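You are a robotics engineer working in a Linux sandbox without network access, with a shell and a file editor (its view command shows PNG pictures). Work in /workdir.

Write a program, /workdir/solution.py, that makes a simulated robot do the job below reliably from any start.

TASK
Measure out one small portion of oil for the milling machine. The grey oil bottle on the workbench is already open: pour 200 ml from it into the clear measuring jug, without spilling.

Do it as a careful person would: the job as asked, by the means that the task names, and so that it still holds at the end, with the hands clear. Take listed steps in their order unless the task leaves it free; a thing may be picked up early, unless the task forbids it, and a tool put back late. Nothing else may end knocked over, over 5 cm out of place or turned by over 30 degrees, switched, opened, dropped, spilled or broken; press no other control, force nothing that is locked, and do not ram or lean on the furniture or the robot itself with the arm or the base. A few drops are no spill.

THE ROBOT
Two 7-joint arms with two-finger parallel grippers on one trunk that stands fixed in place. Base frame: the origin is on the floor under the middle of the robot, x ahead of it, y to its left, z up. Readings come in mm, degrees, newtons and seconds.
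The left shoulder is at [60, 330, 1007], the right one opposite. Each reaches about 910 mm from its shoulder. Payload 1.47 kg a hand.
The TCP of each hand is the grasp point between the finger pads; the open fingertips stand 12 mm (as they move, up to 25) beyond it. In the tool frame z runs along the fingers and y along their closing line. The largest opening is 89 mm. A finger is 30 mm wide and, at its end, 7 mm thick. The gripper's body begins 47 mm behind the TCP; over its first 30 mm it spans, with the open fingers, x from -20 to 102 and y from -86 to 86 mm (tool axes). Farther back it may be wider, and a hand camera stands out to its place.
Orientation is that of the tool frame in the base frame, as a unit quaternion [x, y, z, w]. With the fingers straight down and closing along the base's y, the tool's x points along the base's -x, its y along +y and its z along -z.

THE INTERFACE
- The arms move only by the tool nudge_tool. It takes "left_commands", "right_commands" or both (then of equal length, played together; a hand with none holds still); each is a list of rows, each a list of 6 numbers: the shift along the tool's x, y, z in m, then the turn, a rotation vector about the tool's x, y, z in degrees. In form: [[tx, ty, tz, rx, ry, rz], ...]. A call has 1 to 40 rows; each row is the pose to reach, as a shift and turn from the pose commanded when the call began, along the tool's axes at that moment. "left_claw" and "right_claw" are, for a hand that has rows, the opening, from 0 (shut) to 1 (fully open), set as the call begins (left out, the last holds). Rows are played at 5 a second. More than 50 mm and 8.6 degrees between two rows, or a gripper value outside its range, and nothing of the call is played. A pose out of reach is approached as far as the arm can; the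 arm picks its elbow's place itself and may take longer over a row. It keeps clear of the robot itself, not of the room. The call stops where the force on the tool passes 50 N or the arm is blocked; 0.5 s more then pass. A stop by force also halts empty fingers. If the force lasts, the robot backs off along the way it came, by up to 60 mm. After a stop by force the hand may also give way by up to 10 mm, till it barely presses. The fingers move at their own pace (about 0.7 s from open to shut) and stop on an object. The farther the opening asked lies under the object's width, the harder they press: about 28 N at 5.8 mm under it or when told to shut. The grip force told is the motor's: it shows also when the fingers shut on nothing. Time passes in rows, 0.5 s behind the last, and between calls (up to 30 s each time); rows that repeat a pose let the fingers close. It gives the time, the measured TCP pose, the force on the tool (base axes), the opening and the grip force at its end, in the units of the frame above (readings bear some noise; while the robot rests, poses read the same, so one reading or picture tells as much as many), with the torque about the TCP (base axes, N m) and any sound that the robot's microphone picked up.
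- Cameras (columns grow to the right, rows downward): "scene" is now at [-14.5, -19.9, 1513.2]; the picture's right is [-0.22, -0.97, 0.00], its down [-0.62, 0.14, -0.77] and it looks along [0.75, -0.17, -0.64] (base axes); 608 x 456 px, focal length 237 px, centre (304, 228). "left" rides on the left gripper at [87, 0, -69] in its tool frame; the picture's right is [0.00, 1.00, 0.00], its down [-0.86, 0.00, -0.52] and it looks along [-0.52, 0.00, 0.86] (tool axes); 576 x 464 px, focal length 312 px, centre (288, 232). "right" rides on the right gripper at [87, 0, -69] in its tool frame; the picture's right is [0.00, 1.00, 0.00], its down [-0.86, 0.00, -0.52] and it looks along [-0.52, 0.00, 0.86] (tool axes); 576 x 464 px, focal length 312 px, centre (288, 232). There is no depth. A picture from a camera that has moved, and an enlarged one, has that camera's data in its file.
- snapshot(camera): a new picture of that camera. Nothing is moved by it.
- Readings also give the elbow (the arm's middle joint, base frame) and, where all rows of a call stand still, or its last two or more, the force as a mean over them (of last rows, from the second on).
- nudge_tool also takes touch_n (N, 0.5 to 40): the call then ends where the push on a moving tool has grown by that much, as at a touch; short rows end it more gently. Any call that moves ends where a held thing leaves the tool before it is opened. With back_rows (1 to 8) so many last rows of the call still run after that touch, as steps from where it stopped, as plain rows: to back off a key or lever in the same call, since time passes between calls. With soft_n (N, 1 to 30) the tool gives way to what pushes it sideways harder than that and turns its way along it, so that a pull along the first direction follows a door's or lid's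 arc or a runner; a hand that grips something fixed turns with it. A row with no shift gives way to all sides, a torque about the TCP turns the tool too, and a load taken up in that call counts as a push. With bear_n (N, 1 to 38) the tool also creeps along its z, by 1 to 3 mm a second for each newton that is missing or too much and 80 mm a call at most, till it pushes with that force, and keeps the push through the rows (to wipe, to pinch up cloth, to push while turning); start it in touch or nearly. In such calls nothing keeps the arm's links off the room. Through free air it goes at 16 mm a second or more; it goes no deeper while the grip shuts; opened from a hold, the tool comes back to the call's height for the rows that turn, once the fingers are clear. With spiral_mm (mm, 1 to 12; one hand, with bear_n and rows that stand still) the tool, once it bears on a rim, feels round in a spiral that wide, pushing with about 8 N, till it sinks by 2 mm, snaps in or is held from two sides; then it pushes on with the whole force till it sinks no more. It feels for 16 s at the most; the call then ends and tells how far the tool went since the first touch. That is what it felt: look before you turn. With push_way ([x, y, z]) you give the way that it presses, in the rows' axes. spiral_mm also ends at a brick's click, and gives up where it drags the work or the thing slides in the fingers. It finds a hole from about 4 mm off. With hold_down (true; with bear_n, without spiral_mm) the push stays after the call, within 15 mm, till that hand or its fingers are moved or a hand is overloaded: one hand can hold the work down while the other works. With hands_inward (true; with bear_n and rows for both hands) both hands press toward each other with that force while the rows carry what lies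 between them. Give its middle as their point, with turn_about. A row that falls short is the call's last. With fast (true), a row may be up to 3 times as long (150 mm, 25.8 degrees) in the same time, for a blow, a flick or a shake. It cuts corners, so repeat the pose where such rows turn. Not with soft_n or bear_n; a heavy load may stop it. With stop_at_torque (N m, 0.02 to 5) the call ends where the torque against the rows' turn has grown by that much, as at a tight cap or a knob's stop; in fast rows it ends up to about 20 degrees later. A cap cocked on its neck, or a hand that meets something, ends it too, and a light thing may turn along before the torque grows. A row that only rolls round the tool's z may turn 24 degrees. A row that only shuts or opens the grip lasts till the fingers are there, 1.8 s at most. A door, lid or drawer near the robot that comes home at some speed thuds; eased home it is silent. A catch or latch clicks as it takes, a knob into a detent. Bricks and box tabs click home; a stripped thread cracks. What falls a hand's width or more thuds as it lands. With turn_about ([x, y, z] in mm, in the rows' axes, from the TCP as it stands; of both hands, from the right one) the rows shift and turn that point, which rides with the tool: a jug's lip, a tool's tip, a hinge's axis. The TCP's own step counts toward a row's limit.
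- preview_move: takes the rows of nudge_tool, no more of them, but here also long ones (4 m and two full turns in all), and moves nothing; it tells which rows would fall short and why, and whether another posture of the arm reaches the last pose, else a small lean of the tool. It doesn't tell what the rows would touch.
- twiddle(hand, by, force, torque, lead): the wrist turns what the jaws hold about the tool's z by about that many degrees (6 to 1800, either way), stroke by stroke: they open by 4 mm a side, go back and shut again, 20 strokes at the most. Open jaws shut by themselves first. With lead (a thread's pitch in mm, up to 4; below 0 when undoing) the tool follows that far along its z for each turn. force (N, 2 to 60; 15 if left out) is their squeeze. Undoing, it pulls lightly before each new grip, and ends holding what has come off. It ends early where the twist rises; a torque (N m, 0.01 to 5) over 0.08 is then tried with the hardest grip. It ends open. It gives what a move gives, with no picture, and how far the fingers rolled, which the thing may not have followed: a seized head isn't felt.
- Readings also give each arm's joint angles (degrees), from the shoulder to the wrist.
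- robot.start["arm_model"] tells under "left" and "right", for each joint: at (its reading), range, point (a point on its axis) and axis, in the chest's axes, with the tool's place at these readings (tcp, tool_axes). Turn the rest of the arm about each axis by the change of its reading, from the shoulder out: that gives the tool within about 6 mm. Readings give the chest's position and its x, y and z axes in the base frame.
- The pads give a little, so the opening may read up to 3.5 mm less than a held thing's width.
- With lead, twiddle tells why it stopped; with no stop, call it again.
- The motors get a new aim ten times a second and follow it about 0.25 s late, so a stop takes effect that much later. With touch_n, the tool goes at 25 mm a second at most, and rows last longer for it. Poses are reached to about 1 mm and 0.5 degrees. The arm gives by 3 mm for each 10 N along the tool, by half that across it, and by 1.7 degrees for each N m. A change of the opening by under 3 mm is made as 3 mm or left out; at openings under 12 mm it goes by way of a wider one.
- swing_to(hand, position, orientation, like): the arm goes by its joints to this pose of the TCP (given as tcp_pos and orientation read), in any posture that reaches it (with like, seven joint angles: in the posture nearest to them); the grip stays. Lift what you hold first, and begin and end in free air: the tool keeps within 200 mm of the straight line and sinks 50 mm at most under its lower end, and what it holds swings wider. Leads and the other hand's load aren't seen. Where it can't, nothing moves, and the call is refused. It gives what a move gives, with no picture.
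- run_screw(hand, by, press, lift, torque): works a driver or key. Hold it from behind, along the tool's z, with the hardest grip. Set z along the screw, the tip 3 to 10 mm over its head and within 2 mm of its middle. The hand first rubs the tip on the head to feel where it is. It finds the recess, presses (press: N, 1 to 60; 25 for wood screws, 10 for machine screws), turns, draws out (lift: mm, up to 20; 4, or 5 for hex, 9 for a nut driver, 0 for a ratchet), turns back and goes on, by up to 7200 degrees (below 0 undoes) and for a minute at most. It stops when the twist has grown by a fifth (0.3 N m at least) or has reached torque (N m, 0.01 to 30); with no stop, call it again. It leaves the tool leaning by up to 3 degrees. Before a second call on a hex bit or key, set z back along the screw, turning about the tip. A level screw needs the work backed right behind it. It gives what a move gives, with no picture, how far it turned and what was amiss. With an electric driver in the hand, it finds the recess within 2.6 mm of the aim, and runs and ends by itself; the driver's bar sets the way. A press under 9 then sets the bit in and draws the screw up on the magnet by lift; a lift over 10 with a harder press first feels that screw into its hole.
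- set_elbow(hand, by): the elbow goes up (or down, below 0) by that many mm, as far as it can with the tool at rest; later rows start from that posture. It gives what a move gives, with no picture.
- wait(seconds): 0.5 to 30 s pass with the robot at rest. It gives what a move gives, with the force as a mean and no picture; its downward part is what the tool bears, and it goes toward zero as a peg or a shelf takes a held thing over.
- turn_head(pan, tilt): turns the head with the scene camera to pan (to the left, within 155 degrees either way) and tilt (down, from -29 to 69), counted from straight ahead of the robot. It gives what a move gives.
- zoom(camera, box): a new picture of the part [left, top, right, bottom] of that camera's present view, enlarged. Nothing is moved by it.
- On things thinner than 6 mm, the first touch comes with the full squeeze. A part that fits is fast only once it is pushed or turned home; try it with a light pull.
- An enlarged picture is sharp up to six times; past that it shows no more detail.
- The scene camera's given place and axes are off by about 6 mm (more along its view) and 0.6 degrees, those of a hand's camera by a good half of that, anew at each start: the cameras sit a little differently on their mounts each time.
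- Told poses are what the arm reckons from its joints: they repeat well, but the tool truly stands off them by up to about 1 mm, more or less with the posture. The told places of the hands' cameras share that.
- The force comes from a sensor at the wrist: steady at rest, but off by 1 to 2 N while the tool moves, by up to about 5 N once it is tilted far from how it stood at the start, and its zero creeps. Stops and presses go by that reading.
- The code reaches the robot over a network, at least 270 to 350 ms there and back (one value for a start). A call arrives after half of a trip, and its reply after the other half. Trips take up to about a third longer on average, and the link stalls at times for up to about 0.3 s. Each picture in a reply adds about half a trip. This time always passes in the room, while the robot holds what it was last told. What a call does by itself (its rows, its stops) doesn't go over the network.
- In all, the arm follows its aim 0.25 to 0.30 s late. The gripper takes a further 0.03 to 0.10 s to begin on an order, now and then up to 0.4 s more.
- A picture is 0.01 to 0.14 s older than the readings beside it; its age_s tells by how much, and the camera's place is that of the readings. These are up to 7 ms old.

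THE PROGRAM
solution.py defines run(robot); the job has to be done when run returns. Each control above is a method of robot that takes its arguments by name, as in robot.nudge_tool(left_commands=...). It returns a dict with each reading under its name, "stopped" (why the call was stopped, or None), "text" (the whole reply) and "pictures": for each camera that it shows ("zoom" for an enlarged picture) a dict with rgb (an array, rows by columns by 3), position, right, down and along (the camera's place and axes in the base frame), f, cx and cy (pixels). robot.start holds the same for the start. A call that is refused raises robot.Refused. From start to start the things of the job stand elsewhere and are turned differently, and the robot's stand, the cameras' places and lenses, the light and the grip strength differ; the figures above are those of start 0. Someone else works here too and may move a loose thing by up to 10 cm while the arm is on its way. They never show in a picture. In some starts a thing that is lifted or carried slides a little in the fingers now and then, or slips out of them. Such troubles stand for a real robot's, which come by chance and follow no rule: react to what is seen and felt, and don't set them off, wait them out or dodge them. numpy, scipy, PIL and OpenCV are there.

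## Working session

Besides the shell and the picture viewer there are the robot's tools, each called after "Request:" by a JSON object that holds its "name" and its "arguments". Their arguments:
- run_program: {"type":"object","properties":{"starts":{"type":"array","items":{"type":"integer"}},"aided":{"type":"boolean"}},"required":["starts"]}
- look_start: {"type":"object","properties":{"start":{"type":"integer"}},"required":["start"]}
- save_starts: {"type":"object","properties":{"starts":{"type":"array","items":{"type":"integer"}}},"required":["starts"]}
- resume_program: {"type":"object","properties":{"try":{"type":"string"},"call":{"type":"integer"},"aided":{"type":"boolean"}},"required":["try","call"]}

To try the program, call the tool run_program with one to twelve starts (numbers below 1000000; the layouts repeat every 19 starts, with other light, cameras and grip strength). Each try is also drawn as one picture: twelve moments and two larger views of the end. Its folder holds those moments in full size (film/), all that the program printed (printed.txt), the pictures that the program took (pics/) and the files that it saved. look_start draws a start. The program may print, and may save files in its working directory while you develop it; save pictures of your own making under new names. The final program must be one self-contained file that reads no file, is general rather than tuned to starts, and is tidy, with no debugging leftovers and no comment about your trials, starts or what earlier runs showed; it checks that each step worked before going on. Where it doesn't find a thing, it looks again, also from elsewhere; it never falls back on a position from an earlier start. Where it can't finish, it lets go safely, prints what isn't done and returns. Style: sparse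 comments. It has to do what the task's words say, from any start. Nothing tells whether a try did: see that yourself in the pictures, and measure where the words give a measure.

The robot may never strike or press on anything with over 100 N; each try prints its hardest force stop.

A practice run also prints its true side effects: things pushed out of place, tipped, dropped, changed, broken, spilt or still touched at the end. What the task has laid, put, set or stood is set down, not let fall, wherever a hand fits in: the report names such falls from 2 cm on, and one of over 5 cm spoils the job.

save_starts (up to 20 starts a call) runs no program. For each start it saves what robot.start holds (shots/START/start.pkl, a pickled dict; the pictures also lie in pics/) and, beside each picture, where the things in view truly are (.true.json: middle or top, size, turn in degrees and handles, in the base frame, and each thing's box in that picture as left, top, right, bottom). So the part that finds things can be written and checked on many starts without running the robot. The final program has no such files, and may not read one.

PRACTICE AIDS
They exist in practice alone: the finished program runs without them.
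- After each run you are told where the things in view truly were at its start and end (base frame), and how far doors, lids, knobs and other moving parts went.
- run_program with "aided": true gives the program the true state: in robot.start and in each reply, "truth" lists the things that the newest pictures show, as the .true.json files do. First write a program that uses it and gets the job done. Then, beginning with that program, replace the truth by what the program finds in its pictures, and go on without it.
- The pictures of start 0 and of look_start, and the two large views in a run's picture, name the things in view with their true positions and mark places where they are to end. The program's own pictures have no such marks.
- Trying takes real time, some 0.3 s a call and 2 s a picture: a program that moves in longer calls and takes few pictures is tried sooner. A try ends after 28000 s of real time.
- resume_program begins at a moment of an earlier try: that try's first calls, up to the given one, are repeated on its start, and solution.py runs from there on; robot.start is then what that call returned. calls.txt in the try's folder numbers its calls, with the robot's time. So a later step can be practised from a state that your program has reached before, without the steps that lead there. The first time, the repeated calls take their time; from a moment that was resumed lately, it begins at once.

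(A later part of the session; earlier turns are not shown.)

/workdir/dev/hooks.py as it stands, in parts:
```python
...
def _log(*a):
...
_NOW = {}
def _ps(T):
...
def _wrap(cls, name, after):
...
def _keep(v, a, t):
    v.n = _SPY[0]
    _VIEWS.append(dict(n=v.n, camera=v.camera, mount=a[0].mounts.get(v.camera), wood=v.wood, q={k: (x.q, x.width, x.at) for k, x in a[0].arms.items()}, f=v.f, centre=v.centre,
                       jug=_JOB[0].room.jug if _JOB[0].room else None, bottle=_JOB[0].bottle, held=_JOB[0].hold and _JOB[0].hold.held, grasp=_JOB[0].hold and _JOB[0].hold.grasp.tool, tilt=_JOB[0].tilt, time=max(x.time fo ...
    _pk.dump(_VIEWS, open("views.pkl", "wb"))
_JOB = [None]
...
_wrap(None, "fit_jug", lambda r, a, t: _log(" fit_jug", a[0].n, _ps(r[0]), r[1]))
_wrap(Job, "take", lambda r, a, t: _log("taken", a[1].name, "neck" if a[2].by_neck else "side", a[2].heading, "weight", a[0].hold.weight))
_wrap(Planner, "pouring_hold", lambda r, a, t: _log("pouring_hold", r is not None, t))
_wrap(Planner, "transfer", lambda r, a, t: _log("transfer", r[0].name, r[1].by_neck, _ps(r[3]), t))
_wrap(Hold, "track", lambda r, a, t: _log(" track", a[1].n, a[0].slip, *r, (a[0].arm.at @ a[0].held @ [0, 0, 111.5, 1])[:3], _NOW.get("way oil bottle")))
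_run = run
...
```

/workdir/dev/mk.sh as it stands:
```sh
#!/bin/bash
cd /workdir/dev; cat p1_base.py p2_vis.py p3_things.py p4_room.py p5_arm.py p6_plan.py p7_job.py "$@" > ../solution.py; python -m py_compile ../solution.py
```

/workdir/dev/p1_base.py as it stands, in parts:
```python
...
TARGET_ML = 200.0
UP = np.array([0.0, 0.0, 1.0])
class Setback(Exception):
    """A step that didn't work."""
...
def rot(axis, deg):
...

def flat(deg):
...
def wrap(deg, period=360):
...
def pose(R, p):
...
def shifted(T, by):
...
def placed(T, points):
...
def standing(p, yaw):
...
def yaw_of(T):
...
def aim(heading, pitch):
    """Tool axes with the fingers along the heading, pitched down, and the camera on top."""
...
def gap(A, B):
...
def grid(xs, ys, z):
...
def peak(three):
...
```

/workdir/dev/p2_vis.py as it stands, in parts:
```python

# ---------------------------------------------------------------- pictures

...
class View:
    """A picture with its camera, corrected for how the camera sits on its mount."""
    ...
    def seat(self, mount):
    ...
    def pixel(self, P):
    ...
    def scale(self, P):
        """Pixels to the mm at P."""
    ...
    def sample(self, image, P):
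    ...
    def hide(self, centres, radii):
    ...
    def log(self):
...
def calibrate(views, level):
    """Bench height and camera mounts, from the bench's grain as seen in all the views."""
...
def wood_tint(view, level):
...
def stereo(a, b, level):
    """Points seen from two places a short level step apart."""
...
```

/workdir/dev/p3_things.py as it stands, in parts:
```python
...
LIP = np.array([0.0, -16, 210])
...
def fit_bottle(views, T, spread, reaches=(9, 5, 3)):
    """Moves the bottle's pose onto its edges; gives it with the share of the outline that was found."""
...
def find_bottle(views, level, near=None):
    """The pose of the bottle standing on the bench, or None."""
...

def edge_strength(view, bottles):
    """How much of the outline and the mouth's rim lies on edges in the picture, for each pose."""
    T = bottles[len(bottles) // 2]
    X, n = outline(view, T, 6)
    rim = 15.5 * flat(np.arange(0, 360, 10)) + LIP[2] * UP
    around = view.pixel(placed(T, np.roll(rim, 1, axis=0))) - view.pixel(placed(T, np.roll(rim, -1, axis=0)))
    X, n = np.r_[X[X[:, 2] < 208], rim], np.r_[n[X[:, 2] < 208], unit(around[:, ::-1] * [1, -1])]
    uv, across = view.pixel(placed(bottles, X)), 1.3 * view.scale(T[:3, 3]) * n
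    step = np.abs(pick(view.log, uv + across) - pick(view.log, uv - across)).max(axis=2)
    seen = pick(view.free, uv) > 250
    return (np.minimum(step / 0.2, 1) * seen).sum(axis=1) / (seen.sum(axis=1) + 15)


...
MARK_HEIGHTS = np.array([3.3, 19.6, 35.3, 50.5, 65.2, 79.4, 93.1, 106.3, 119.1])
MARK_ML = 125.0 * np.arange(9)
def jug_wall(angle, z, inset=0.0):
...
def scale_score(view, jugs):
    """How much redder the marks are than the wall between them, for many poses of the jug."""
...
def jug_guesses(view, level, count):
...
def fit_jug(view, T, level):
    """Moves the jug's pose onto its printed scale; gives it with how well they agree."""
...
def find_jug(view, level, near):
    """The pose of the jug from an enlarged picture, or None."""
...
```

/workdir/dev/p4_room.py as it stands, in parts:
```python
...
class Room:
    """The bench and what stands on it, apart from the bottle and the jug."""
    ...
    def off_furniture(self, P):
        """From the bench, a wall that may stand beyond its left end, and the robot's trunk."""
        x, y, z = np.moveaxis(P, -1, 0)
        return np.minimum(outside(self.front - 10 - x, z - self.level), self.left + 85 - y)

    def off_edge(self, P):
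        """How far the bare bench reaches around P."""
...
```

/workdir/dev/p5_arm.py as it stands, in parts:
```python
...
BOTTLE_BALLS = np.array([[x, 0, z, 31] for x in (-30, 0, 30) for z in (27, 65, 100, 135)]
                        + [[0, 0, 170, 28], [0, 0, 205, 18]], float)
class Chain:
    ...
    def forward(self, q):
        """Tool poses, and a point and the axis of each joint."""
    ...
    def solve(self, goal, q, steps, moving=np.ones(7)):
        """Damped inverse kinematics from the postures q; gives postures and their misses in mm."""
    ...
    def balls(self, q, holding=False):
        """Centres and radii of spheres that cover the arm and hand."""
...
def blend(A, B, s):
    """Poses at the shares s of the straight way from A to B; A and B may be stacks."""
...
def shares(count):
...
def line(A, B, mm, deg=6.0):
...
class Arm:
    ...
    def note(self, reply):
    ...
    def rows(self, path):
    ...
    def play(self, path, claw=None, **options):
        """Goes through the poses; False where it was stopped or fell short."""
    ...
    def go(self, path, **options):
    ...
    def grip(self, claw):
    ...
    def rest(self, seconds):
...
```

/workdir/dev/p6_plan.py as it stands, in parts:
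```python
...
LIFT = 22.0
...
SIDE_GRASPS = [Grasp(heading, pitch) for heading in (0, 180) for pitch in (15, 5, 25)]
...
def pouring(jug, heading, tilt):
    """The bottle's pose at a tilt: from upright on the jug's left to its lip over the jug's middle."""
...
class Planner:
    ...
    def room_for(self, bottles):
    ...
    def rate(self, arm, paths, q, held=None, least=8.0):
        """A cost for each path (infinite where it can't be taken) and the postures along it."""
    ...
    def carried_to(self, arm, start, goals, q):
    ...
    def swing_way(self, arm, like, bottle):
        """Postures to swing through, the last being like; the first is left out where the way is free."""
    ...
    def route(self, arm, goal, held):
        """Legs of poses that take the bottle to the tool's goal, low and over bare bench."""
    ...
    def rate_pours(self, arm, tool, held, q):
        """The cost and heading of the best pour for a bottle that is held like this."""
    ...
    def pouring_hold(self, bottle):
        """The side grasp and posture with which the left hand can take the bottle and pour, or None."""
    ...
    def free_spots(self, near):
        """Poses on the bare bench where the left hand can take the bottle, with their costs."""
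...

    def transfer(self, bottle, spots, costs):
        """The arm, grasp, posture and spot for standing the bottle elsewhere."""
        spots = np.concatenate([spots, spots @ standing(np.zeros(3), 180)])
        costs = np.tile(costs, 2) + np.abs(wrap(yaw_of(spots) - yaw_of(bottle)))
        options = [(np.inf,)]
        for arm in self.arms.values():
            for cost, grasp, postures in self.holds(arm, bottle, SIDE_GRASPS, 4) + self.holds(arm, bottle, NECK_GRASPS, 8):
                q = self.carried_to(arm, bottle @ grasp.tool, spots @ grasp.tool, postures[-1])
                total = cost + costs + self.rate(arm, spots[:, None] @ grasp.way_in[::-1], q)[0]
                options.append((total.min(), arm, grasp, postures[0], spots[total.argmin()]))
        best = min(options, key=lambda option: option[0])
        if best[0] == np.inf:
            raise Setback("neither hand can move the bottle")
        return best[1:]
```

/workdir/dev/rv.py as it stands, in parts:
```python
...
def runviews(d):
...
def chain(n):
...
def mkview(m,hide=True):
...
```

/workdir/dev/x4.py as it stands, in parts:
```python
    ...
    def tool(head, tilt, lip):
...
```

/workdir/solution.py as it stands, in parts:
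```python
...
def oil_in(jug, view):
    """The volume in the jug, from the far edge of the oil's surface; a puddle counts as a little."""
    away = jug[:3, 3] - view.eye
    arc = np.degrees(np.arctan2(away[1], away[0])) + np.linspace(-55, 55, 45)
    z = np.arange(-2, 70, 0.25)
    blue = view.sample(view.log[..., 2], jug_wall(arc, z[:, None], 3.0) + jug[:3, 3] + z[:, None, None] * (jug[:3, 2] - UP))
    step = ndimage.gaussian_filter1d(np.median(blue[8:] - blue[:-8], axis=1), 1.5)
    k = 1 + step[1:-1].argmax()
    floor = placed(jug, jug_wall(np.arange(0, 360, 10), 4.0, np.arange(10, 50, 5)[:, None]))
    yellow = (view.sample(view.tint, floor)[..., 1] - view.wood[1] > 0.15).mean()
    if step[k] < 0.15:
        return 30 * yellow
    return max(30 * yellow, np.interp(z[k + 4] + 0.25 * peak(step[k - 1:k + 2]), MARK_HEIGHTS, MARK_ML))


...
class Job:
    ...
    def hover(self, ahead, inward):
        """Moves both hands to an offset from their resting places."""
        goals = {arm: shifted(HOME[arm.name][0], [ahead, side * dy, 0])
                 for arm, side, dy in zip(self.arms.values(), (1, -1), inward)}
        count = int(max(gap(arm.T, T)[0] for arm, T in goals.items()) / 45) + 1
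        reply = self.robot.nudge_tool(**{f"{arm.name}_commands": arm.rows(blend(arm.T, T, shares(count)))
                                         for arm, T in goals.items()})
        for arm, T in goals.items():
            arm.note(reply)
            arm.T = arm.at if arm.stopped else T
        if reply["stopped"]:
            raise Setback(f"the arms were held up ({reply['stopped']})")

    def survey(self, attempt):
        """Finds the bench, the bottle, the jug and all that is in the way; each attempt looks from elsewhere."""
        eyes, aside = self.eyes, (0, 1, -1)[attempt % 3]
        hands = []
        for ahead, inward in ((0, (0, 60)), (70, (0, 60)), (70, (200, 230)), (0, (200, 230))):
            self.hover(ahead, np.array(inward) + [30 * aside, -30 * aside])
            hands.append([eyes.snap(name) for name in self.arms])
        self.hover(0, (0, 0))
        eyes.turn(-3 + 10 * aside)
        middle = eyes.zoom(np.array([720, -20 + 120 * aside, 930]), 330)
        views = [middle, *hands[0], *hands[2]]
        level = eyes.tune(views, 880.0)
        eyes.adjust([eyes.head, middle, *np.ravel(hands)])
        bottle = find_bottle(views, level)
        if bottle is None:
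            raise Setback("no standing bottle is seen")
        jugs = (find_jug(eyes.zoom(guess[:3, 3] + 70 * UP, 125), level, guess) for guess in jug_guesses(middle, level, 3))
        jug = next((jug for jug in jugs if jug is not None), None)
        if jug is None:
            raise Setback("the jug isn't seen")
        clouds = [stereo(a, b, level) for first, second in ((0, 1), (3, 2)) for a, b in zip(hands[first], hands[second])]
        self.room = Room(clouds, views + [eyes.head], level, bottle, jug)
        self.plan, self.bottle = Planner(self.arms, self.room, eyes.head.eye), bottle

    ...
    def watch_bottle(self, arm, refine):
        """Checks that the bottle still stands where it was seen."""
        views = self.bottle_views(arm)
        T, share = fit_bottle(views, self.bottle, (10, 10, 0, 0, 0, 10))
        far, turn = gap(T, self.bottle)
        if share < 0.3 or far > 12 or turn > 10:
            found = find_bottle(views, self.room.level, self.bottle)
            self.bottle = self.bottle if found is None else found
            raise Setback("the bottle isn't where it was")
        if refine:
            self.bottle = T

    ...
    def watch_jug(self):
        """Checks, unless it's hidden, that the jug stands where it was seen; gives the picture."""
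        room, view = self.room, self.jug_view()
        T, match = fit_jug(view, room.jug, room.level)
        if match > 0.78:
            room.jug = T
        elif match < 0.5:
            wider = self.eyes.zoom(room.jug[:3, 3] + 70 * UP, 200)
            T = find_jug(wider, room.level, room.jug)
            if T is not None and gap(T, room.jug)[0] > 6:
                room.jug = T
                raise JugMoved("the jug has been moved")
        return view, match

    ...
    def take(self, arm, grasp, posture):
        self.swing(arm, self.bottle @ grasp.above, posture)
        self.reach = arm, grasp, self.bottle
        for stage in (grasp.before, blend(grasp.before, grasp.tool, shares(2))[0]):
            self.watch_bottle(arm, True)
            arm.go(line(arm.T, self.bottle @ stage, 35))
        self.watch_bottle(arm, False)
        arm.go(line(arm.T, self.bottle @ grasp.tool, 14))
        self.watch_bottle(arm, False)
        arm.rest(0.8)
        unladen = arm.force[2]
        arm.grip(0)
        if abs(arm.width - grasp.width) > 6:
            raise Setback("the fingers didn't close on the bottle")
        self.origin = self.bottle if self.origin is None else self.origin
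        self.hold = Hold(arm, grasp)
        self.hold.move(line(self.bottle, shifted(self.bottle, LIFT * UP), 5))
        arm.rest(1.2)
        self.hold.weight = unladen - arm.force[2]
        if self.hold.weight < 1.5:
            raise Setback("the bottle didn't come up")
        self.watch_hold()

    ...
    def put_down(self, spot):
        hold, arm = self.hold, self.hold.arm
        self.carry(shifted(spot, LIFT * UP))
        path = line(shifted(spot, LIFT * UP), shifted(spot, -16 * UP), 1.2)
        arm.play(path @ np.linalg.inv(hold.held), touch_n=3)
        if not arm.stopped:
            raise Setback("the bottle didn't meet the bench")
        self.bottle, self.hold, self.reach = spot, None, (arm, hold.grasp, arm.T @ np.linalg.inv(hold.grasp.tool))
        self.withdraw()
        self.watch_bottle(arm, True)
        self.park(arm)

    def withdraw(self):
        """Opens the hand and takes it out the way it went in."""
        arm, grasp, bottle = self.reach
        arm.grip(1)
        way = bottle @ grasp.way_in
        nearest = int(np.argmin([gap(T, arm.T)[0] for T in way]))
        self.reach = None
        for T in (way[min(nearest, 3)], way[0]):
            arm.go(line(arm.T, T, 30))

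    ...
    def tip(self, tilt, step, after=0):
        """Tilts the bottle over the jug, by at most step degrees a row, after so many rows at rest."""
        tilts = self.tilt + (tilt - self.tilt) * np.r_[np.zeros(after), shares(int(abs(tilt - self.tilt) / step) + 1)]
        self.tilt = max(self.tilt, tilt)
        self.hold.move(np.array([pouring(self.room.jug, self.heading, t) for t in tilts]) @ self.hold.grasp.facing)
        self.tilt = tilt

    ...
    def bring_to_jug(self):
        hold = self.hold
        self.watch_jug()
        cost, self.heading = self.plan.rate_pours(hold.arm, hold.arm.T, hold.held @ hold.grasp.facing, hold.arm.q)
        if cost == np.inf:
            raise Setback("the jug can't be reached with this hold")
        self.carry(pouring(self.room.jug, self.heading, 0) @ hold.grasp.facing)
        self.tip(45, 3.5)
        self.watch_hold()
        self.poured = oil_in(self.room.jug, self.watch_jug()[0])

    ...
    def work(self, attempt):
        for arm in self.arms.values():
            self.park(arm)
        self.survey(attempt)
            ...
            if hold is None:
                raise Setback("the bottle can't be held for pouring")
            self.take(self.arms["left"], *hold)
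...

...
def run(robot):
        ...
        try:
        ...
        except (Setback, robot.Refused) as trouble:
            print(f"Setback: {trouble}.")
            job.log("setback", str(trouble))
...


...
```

```bash
cd /workdir/dev; grep -vE "^  #" ../runs/009_start5/log.txt | cut -c1-150 | head -40; cat > y4.py <<'E'
from rv import *
V=runviews('009_start5')
ns=[n for n,m in V.items() if m['camera']=='scene' and m['held'] is None]
print([(n,round(V[n]['f'])) for n in ns])
E
python y4.py
```

```text
   TRUTH way oil bottle ([654.0, 63.0, 991.0], -107.0, 0)
   TRUTH measuring jug ([748.0, 254.0, 954.0], -91.0, 2)
 fit_jug 19 [752.6 272.0 883.2 y0.2 t1.9] 0.87
survey 4.81 880.06 560.0 650.0 [658.6 63.7 880.1 y73.1 t0.0] [752.6 272.0 883.2 y0.2 t1.9]
pouring_hold False 0.04
transfer left True [665.0 50.0 880.1 y125.0 t0.0] 1.16
 fit_bottle 21 [658.6 63.7 880.1 y73.1 t0.0] -> [658.3 63.5 880.1 y72.9 t0.0] 0.84
 fit_bottle 24 [658.3 63.5 880.1 y72.9 t0.0] -> [658.0 63.5 880.1 y72.8 t0.0] 0.83
 fit_bottle 27 [658.0 63.5 880.1 y72.8 t0.0] -> [658.2 63.4 880.1 y72.9 t0.0] 0.79
 fit_bottle 30 [658.0 63.5 880.1 y72.8 t0.0] -> [657.9 63.5 880.1 y72.6 t0.0] 0.77
setback the fingers didn't close on the bottle
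 fit_jug 53 [755.5 272.4 880.6 y0.3 t1.8] 0.86
survey 4.48 880.02 560.0 650.0 [659.0 63.6 880.0 y72.9 t0.0] [755.5 272.4 880.6 y0.3 t1.8]
pouring_hold False 0.03
transfer left True [665.0 50.0 880.0 y125.0 t0.0] 1.1
 fit_bottle 55 [659.0 63.6 880.0 y72.9 t0.0] -> [658.5 63.6 880.0 y72.9 t0.0] 0.84
 fit_bottle 58 [658.5 63.6 880.0 y72.9 t0.0] -> [658.6 63.5 880.0 y72.2 t0.0] 0.82
 fit_bottle 61 [658.6 63.5 880.0 y72.2 t0.0] -> [658.3 63.5 880.0 y72.7 t0.0] 0.78
 fit_bottle 64 [658.6 63.5 880.0 y72.2 t0.0] -> [658.0 63.5 880.0 y72.7 t0.0] 0.77
setback the fingers didn't close on the bottle
 fit_jug 87 [1167.4 -107.3 881.5 y8.5 t9.1] 0.22
 fit_jug 88 [454.9 116.5 880.4 y10.5 t0.7] 0.15
 fit_jug 89 [746.1 -168.0 888.0 y3.5 t2.1] 0.27
setback the jug isn't seen
 fit_jug 106 [753.2 271.9 882.1 y0.5 t1.9] 0.87
survey 4.34 880.14 560.0 650.0 [658.6 64.0 880.1 y73.2 t0.0] [753.2 271.9 882.1 y0.5 t1.9]
pouring_hold False 0.03
transfer left True [665.0 50.0 880.1 y125.0 t0.0] 1.03
 fit_bottle 108 [658.6 64.0 880.1 y73.2 t0.0] -> [658.2 64.1 880.1 y72.9 t0.0] 0.84
 fit_bottle 111 [658.2 64.1 880.1 y72.9 t0.0] -> [658.1 64.0 880.1 y72.5 t0.0] 0.84
 fit_bottle 114 [658.1 64.0 880.1 y72.5 t0.0] -> [658.2 64.0 880.1 y73.1 t0.0] 0.79
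 fit_bottle 117 [658.1 64.0 880.1 y72.5 t0.0] -> [657.8 64.0 880.1 y72.6 t0.0] 0.79
   TRUTH way oil bottle ([658.0, 63.0, 1009.0], -107.0, 0)
taken left neck 270 weight 6.53
   TRUTH way oil bottle ([666.0, 50.0, 1008.0], -55.0, 1)
   TRUTH way oil bottle ([666.0, 50.0, 992.0], -55.0, 1)
 fit_bottle 127 [665.0 50.0 880.1 y35.0 t0.0] -> [671.8 50.6 880.1 y45.4 t0.0] 0.19
 fit_bottle 127 [673.0 54.0 880.1 y120.0 t0.0] -> [672.9 51.6 880.1 y126.1 t0.0] 0.8
 fit_bottle 127 [673.0 54.0 880.1 y132.0 t0.0] -> [673.0 51.6 880.1 y126.1 t0.0] 0.8
 fit_bottle 127 [679.0 54.0 880.1 y108.0 t0.0] -> [672.9 51.6 880.1 y126.0 t0.0] 0.82
[(17, 247), (18, 647), (19, 1481), (22, 968), (25, 968), (28, 968), (31, 968), (51, 247), (52, 652), (53, 1481), (56, 970), (59, 970), (62, 970), (65, 970), (85, 247), (86, 654), (87, 1481), (88, 1250), (89, 1471), (104, 247), (105, 650), (106, 1481), (109, 970), (112, 968), (115, 968), (118, 968)]
```

```bash
cd /workdir/dev; mkdir -p old; cp p*.py hooks.py old/; cat > p7_job.py <<'E'


# ---------------------------------------------------------------- the oil

# What the bottle can hold at each tilt.
TILTS = np.array([50, 60, 65, 70, 73, 76, 79, 91, 96, 105])
CAPACITY_ML = np.array([990, 950, 920, 874, 835, 778, 687, 142, -30, -200])
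AFTERFLOW_S = 1.7
# The oil's colour fades out this far under the edge of its surface.
PALE_EDGE = 0.6


def tilt_keeping(ml):
    return float(np.interp(-ml, -CAPACITY_ML, TILTS))


def oil_in(jug, view):
    """The volume in the jug, from the far edge of the oil's surface; a puddle counts as a little."""
    away = jug[:3, 3] - view.eye
    arc = np.degrees(np.arctan2(away[1], away[0])) + np.linspace(-55, 55, 45)
    z = np.arange(-2, 70, 0.25)
    wall = jug[:3, 3] + jug_wall(arc, z[:, None], 3.0) + z[:, None, None] * (jug[:3, 2] - UP)
    blue = view.sample(view.log[..., 2], wall)
    step = ndimage.gaussian_filter1d(np.median(blue[8:] - blue[:-8], axis=1), 1.5)
    k = 1 + step[1:-1].argmax()
    floor = placed(jug, jug_wall(np.arange(0, 360, 10), 4.0, np.arange(10, 50, 5)[:, None]))
    puddle = 30 * (view.sample(view.tint, floor)[..., 1] - view.wood[1] > 0.15).mean()
    if step[k] < 0.15:
        return puddle
    return max(puddle, np.interp(z[k + 4] + 0.25 * peak(step[k - 1:k + 2]) + PALE_EDGE, MARK_HEIGHTS, MARK_ML))


# ---------------------------------------------------------------- the job

HOME = {"right": (pose(aim(10, 35), [480, -400, 1250]), [5, -40, 0, 130, 0, 40, 0]),
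        "left": (pose(aim(-10, 35), [480, 320, 1250]), [12, -40, 0, 130, 0, 40, 0])}
ATTEMPTS = 8


class JugMoved(Setback):
    pass


class Hold:
    """The bottle in a hand; between the pads it may slide down and outward, and pitch."""
    SLIPS = np.stack(np.meshgrid(np.arange(-2, 50, 2), np.arange(-4, 25, 2), np.arange(-16, 17, 2)), -1).reshape(-1, 3)

    def __init__(self, arm, grasp):
        self.arm, self.grasp, self.slip = arm, grasp, np.zeros(3)
        self.held = np.linalg.inv(grasp.tool)

    def bottle(self):
        return self.arm.at @ self.held

    def track(self, views):
        down, out, pitch = self.SLIPS.T
        slides = pose(np.eye(3), np.outer(out, flat(self.grasp.heading)) - np.outer(down, UP))
        helds = pose(rot([0, 1, 0], pitch), np.zeros(3)) @ np.linalg.inv(self.grasp.tool) @ slides
        strength = np.max([edge_strength(views[0], shifted(self.arm.at, aside * self.arm.at[:3, 1]) @ helds, self.bottle())
                           for aside in (-2.5, 0, 2.5)], axis=0)
        k = (strength - np.abs(self.SLIPS - self.slip) @ [0.004, 0.006, 0.012]).argmax()
        if strength[k] > 0.55:
            self.slip, self.held = self.SLIPS[k], helds[k]

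    def move(self, bottles, **options):
        self.arm.go(bottles @ np.linalg.inv(self.held), **options)


class Eyes:
    def __init__(self, robot, arms):
        self.robot, self.arms = robot, arms
        self.mounts, self.wood, self.latest = {}, {}, {}

    def view(self, pic, camera):
        view = View(pic, camera, self.mounts.get(camera, np.zeros(6)), self.wood.get(camera))
        for arm in self.arms.values():
            if arm.name != camera:
                view.hide(*arm.chain.balls(arm.q, arm.width < 70))
        return view

    def snap(self, camera):
        self.latest[camera] = self.view(self.robot.snapshot(camera=camera)["pictures"][camera], camera)
        return self.latest[camera]

    def zoom(self, at, half, camera="scene"):
        """An enlarged view of what lies within about half mm of a point."""
        whole = self.latest[camera]
        size = np.array(whole.rgb.shape[1::-1])
        box = size * np.clip(2 * half * whole.scale(at) / size[1], 1 / 6, 1)
        corner = np.clip(whole.pixel(at) - box / 2, 0, size - box)
        reply = self.robot.zoom(camera=camera, box=np.r_[corner, corner + box].round().astype(int).tolist())
        return self.view(reply["pictures"]["zoom"], camera)

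    def tune(self, views, others):
        """Calibrates the cameras on the views, corrects the others as well, and gives the bench's height."""
        level, self.mounts = calibrate(views, 880.0)
        for v in views + others:
            v.seat(self.mounts[v.camera])
        self.wood = {v.camera: wood_tint(v, level) for v in views}
        for v in views + others:
            v.wood = self.wood[v.camera]
        return level


class Job:
    def __init__(self, robot):
        self.robot = robot
        self.arms = {name: Arm(robot, name) for name in HOME}
        self.eyes = Eyes(robot, self.arms)
        self.room = self.plan = self.bottle = self.origin = None
        self.hold = self.reach = self.spout = None
        self.tilt, self.kept, self.poured = 0.0, 850.0, 0.0
        self.measured = self.tidy = False

    # ------------------------------------------------------------ looking

    def hover(self, ahead, inward):
        """Moves both hands to an offset from their resting places."""
        goals = {arm: shifted(HOME[arm.name][0], [ahead, side * dy, 0])
                 for arm, side, dy in zip(self.arms.values(), (1, -1), inward)}
        count = int(max(gap(arm.T, T)[0] for arm, T in goals.items()) / 45) + 1
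        reply = self.robot.nudge_tool(**{f"{arm.name}_commands": arm.rows(blend(arm.T, T, shares(count)))
                                         for arm, T in goals.items()})
        for arm, T in goals.items():
            arm.note(reply)
            arm.T = arm.at if arm.stopped else T
        if reply["stopped"]:
            raise Setback(f"the arms were held up ({reply['stopped']})")

    def seek_jug(self, first, level):
        def views():
            yield first
            for y in (300, -350):
                yield self.eyes.zoom(np.array([720, y, level]), 330)
            for name in ("left", "right"):
                yield self.eyes.snap(name)

        for view in views():
            for guess in jug_guesses(view, level, 3):
                jug = find_jug(self.eyes.zoom(guess[:3, 3] + 70 * UP, 125, view.camera), level, guess)
                if jug is not None:
                    return jug
        raise Setback("the jug isn't seen")

    def survey(self, attempt):
        """Finds the bench, the bottle, the jug and all that is in the way; each attempt looks from elsewhere."""
        eyes, aside = self.eyes, (0, 1, -1)[attempt % 3]
        hands = []
        for ahead, inward in ((0, (0, 60)), (70, (0, 60)), (70, (200, 230)), (0, (200, 230))):
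            self.hover(ahead, np.array(inward) + [30 * aside, -30 * aside])
            hands.append([eyes.snap(name) for name in self.arms])
        self.hover(0, (0, 0))
        self.robot.turn_head(pan=-3 + 6 * aside, tilt=38)
        head = eyes.snap("scene")
        middle = eyes.zoom(np.array([720, -20 + 50 * aside, 930]), 330)
        views = [middle, *hands[0], *hands[2]]
        level = eyes.tune(views, [head, *hands[1], *hands[3]])
        bottle = find_bottle(views, level)
        if bottle is None:
            raise Setback("no standing bottle is seen")
        clouds = [stereo(a, b, level) for first, second in ((0, 1), (3, 2)) for a, b in zip(hands[first], hands[second])]
        self.room = Room(clouds, views + [head], level, bottle, self.seek_jug(middle, level))
        self.plan, self.bottle = Planner(self.arms, self.room, head.eye), bottle

    def watch_bottle(self, arm, refine=True):
        """Checks that the bottle still stands where it was seen."""
        views = [self.eyes.snap(arm.name), self.eyes.zoom(self.bottle[:3, 3] + 110 * UP, 200)]
        T, share = fit_bottle(views, self.bottle, (10, 10, 0, 0, 0, 10))
        far, turn = gap(T, self.bottle)
        if share < 0.3 or far > 12 or turn > 10:
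            found = find_bottle(views, self.room.level, self.bottle)
            self.bottle = self.bottle if found is None else found
            raise Setback("the bottle isn't where it was")
        if refine:
            self.bottle = T

    def jug_view(self):
        return self.eyes.zoom(self.room.jug[:3, 3] + 110 * UP, 125)

    def watch_jug(self):
        """Checks that the jug stands where it was seen; gives the picture, or None where the jug is hidden."""
        room, view = self.room, self.jug_view()
        T, match = fit_jug(view, room.jug, room.level)
        if match < 0.5:
            T = find_jug(self.eyes.zoom(room.jug[:3, 3] + 70 * UP, 200), room.level, room.jug)
        if T is not None and gap(T, room.jug)[0] > 8:
            room.jug = T
            raise JugMoved("the jug has been moved")
        if match > 0.78:
            room.jug = T
        return view if match > 0.5 else None

    def watch_hold(self):
        hold = self.hold
        hold.track([self.eyes.zoom(placed(hold.bottle(), LIP[None])[0] - 60 * UP, 150), self.eyes.snap(hold.arm.name)])

    # ------------------------------------------------------------ handling

    def swing(self, arm, T, like):
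        *via, like = self.plan.swing_way(arm, like, self.bottle) if self.plan else [like]
        for q in via:
            arm.swing(arm.chain.forward(q[None])[0][0], q)
        arm.swing(T, like)

    def park(self, arm):
        T, like = HOME[arm.name]
        like = arm.chain.solve(T, np.array([like], float), 20)[0][0]
        if gap(arm.T, T)[0] > 3 or np.abs(arm.q - like).max() > 30:
            self.swing(arm, T, like)

    def take(self, arm, grasp, posture):
        self.swing(arm, self.bottle @ grasp.above, posture)
        self.reach = arm, grasp, self.bottle
        for stage, mm in ((grasp.before, 35), (grasp.way_in[-3], 35), (grasp.tool, 14)):
            self.watch_bottle(arm)
            arm.go(line(arm.T, self.bottle @ stage, mm))
        self.watch_bottle(arm, refine=False)
        arm.rest(0.8)
        unladen = arm.force[2]
        arm.grip(0)
        if abs(arm.width - grasp.width) > 6:
            raise Setback("the fingers didn't close on the bottle")
        self.origin = self.bottle if self.origin is None else self.origin
        self.hold = Hold(arm, grasp)
        self.hold.move(line(self.bottle, shifted(self.bottle, LIFT * UP), 5))
        arm.rest(1.2)
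        if unladen - arm.force[2] < 1.5:
            self.set_down()
            raise Setback("the bottle didn't come up")
        self.watch_hold()

    def carry(self, bottle):
        hold = self.hold
        self.spout = None
        for leg in self.plan.route(hold.arm, bottle @ np.linalg.inv(hold.held), hold.held):
            hold.move(leg)
            self.watch_hold()
            self.watch_jug()

    def set_down(self):
        """Lowers the bottle until it stands, lets go and withdraws."""
        hold, arm = self.hold, self.hold.arm
        now = hold.bottle()
        spot = standing([now[0, 3], now[1, 3], self.room.level], yaw_of(now))
        arm.play(line(arm.T, shifted(spot, -16 * UP) @ np.linalg.inv(hold.held), 1.2), touch_n=3)
        if not arm.stopped:
            raise Setback("the bottle didn't meet the bench")
        self.bottle = spot
        self.let_go()

    def put_down(self, spot):
        arm = self.hold.arm
        self.carry(shifted(self.plan.landing(arm, self.hold.grasp, spot), LIFT * UP))
        self.set_down()
        self.watch_bottle(arm)
        self.park(arm)

    def let_go(self):
        """Opens the hand and takes it out the way it went in."""
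        if self.hold:
            arm, grasp = self.hold.arm, self.hold.grasp
            upright = rot(UP, yaw_of(self.hold.bottle()))
            self.reach = arm, grasp, pose(upright, arm.T[:3, 3] - upright @ grasp.tool[:3, 3])
        arm, grasp, bottle = self.reach
        self.hold = self.reach = self.spout = None
        arm.grip(1)
        way = bottle @ grasp.way_in
        nearest = int(np.argmin([gap(T, arm.T)[0] for T in way]))
        for T in (way[min(nearest, 3)], way[0]):
            arm.go(line(arm.T, T, 30))

    def move_bottle(self, spots, costs):
        arm, grasp, posture, spot = self.plan.transfer(self.bottle, spots, costs)
        self.take(arm, grasp, posture)
        self.put_down(spot)

    # ------------------------------------------------------------ pouring

    def tip(self, tilt, step, after=0):
        """Tilts the bottle over the jug, by at most step degrees a row, after so many rows at rest."""
        tilts = self.tilt + (tilt - self.tilt) * np.r_[np.zeros(after), shares(int(abs(tilt - self.tilt) / step) + 1)]
        self.hold.move(np.array([pouring(*self.spout, t) for t in tilts]) @ self.hold.grasp.facing)
        self.tilt = tilt

    def right_bottle(self):
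        """Tilts the bottle back, from wherever the pour stands, until no oil can run."""
        self.tilt = np.degrees(np.arccos(min(self.hold.bottle()[2, 2], 1)))
        if self.spout and self.tilt > 46:
            self.tip(45, 5)

    def bring_to_jug(self):
        hold = self.hold
        self.right_bottle()
        self.watch_jug()
        cost, heading = self.plan.rate_pours(hold.arm, hold.arm.T, hold.held @ hold.grasp.facing, hold.arm.q)
        if cost == np.inf:
            raise Setback("the jug can't be reached with this hold")
        self.carry(pouring(self.room.jug, heading, 0) @ hold.grasp.facing)
        if np.any(hold.slip[:2] > [36, 16]):
            raise Setback("the bottle has slid too far in the fingers")
        self.spout, self.tilt = (self.room.jug, heading), 0.0
        self.tip(45, 3.5)
        self.watch_hold()
        view = self.watch_jug()
        if view is None:
            raise Setback("the jug is hidden")
        self.poured = oil_in(self.room.jug, view)
        return scale_score(view, self.room.jug[None])[0]

    def read(self, marks):
        """The volume in the jug, whose marks must show about as clearly as they did."""
        view = self.jug_view()
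        if scale_score(view, self.room.jug[None])[0] < 0.55 * marks:
            raise JugMoved("the jug isn't under the bottle")
        self.poured = oil_in(self.room.jug, view)
        return self.poured

    def dose(self, marks):
        """Lets oil run, ever more slowly, until the jug and what is still on its way make up the target."""
        arm = self.hold.arm
        self.tip(tilt_keeping(self.kept), 2.5)
        times, volumes = [arm.time - 1.6], [self.poured]
        while self.kept > 0:
            times.append(arm.time)
            volumes.append(self.read(marks))
            flow, now = np.polyfit(np.array(times[-4:]) - arm.time, volumes[-4:], 1)
            flow, cycle = max(flow, 0), np.median(np.diff(times))
            missing = TARGET_ML - now - AFTERFLOW_S * flow
            if missing < flow * cycle:
                self.tip(self.tilt - 22, 5.5, int(5 * max(missing, 0) / max(flow, 1)))
                self.kept += 20
                return
            self.kept -= np.clip(flow * cycle + 3 * (np.clip(missing / 12, 3, 10) - flow), -25, 30)
            self.tip(tilt_keeping(self.kept), 2.5)
        raise Setback("no more oil comes")

    def pour(self):
        for _ in range(4):
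            try:
                marks = self.bring_to_jug()
                while self.poured < TARGET_ML - 8:
                    self.dose(marks)
                    self.hold.arm.rest(3)
                    self.read(marks)
            except JugMoved:
                self.kept = min(self.kept + 60, 850)
                continue
            self.measured = True
            for tilt in (45, 0):
                self.tip(tilt, 4)
                self.watch_hold()
            return
        raise Setback("the jug doesn't stay in its place")

    # ------------------------------------------------------------ the whole

    def clear(self):
        """Puts down what is held and takes the hands away."""
        if self.hold:
            self.hold.arm.rest(1)
            if self.hold.arm.width > self.hold.grasp.width - 8:
                self.right_bottle()
                self.watch_hold()
                self.put_down(self.bottle)
        if self.hold or self.reach:
            self.let_go()
        for arm in self.arms.values():
            self.park(arm)

    def work(self, attempt):
        self.clear()
        self.survey(attempt)
        if not self.measured:
            hold = self.plan.pouring_hold(self.bottle)
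            if hold is None:
                self.move_bottle(*self.plan.free_spots(self.bottle))
                hold = self.plan.pouring_hold(self.bottle)
            if hold is None:
                raise Setback("the bottle can't be held for pouring")
            self.take(self.arms["left"], *hold)
            self.pour()
            self.put_down(self.bottle)
        if gap(self.bottle, self.origin)[0] > 20 or abs(wrap(yaw_of(self.bottle) - yaw_of(self.origin), 180)) > 15:
            if self.plan.room_for(self.origin) > 5:
                self.move_bottle(self.origin[None], np.zeros(1))
        self.tidy = True

    def give_up(self):
        """Stands the bottle on the bench, where it came from or else where it is."""
        for step in (self.clear, self.clear, lambda: self.hold and self.set_down(), self.clear):
            try:
                step()
            except (Setback, self.robot.Refused):
                pass

    def report(self):
        if not self.measured:
            print(f"Not done: only about {self.poured:.0f} ml of oil are in the jug.")
        elif self.poured > TARGET_ML + 15:
            print(f"Not done well: about {self.poured:.0f} ml of oil are in the jug, which is too much.")
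        else:
            print(f"Done: about {self.poured:.0f} ml of oil are in the jug.")
        if self.origin is not None and not self.tidy:
            print("Not done: the bottle may not be back in its place.")


def run(robot):
    job = Job(robot)
    for attempt in range(ATTEMPTS):
        try:
            job.work(attempt)
            break
        except (Setback, robot.Refused) as trouble:
            print(f"Setback: {trouble}.")
    else:
        job.give_up()
    job.report()
E
python - <<'E'
import re
p='/workdir/dev/p3_things.py';s=open(p).read()
s=s.replace('''def edge_strength(view, bottles):
    """How much of the outline and the mouth's rim lies on edges in the picture, for each pose."""
    T = bottles[len(bottles) // 2]
''','''def edge_strength(view, bottles, T):
    """How much of the outline and the mouth's rim lies on edges in the picture, for each pose near T."""
''')
open(p,'w').write(s)
p='/workdir/dev/p4_room.py';s=open(p).read()
s=s.replace('''"""From the bench, a wall that may stand beyond its left end, and the robot's trunk."""''','''"""From the bench, and from a wall that may stand beyond its left end."""''')
open(p,'w').write(s)
p='/workdir/dev/p6_plan.py';s=open(p).read()
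s=s.replace('''    def transfer(self''','''    def landing(self, arm, grasp, spot):
        """The spot, or the nearest place to it where the held bottle can stand and the hand get away."""
        offsets = grid(np.arange(-140, 141, 20), np.arange(-140, 141, 20), 0).reshape(-1, 3)
        around = shifted(spot, offsets[np.argsort(np.linalg.norm(offsets, axis=1))])
        bare = self.room.off_edge(placed(around, BOTTLE_BALLS[:9:4, :3])).min(axis=1) > 35
        for spots in (spot[None], around[bare]):
            if len(spots):
                paths = spots[:, None] @ grasp.way_in[::-1]
                cost = self.rate(arm, paths, self.carried_to(arm, arm.T, paths[:, 0], arm.q), least=0)[0]
                free = np.isfinite(cost) & (self.room_for(spots) > 5)
                if free.any():
                    return spots[free.argmax()]
        return spot

    def transfer(self''')
open(p,'w').write(s)
p='/workdir/dev/hooks.py';s=open(p).read()
s=s.replace('a[2].heading, "weight", a[0].hold.weight))','a[2].heading))')
s=s.replace('''_log(" track", a[1].n, a[0].slip, *r, (a[0].arm.at @ a[0].held @ [0, 0, 111.5, 1])[:3], _NOW.get("way oil bottle")))''','''_log(" track", a[1][0].n, a[0].slip, t, (a[0].arm.at @ a[0].held @ [0, 0, 111.5, 1])[:3], _NOW.get("way oil bottle")))
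_wrap(Job, "read", lambda r, a, t: _log("dose", a[0].hold.arm.time, a[0].tilt, a[0].kept, r, a[0].hold.arm.force))
_wrap(Planner, "landing", lambda r, a, t: _log("landing", _ps(r), "asked", _ps(a[3]), t))
_wrap(Job, "report", lambda r, a, t: a[0].room and _log("final", oil_in(a[0].room.jug, a[0].jug_view())))
_init = Setback.__init__
Setback.__init__ = lambda s, m: (_init(s, m), _log("setback", m))[0]''')
s=s.replace('level=_JOB[0].room.level if','truth=_NOW.get("way oil bottle"), slip=_JOB[0].hold and _JOB[0].hold.slip, hand=_JOB[0].hold and _JOB[0].hold.arm.name, level=_JOB[0].room.level if')
open(p,'w').write(s)
E
./mk.sh hooks.py; python - <<'E'
import sys,time; sys.path.insert(0,'/workdir/dev')
import os; os.chdir('/workdir/dev')
from rv import *
V=runviews('010_start3')
class A: pass
for n in (84,87,90,93,133,138,145):
    m=V[n];v=mkview(m);a=A();a.at=m['q']['left'][2]
    g=[g for g in SIDE_GRASPS if np.allclose(g.tool,m['grasp'])][0]
    h=Hold(a,g);t=time.process_time();h.track([v]);print(n,h.slip,time.process_time()-t,(a.at@h.held@[0,0,111.5,1])[:3])
E
```

```text
84 [28 12  0] 0.3335256430000001 [ 652.6  185.  1009.6]
87 [28 12  0] 0.2840616410000001 [ 673.3  361.5 1021.8]
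90 [30 12  0] 0.2979714090000001 [ 840.4  422.3 1018.4]
93 [20  0  0] 0.30415532300000003 [ 816.6  355.2 1109.1]
133 [34 14 -8] 0.2940393079999999 [ 842.3  425.4 1036.8]
138 [0. 0. 0.] 0.2934087889999999 [ 624.7  217.5 1073.9]
145 [0. 0. 0.] 0.2937189360000003 [ 730.3   52.6 1040.6]
```

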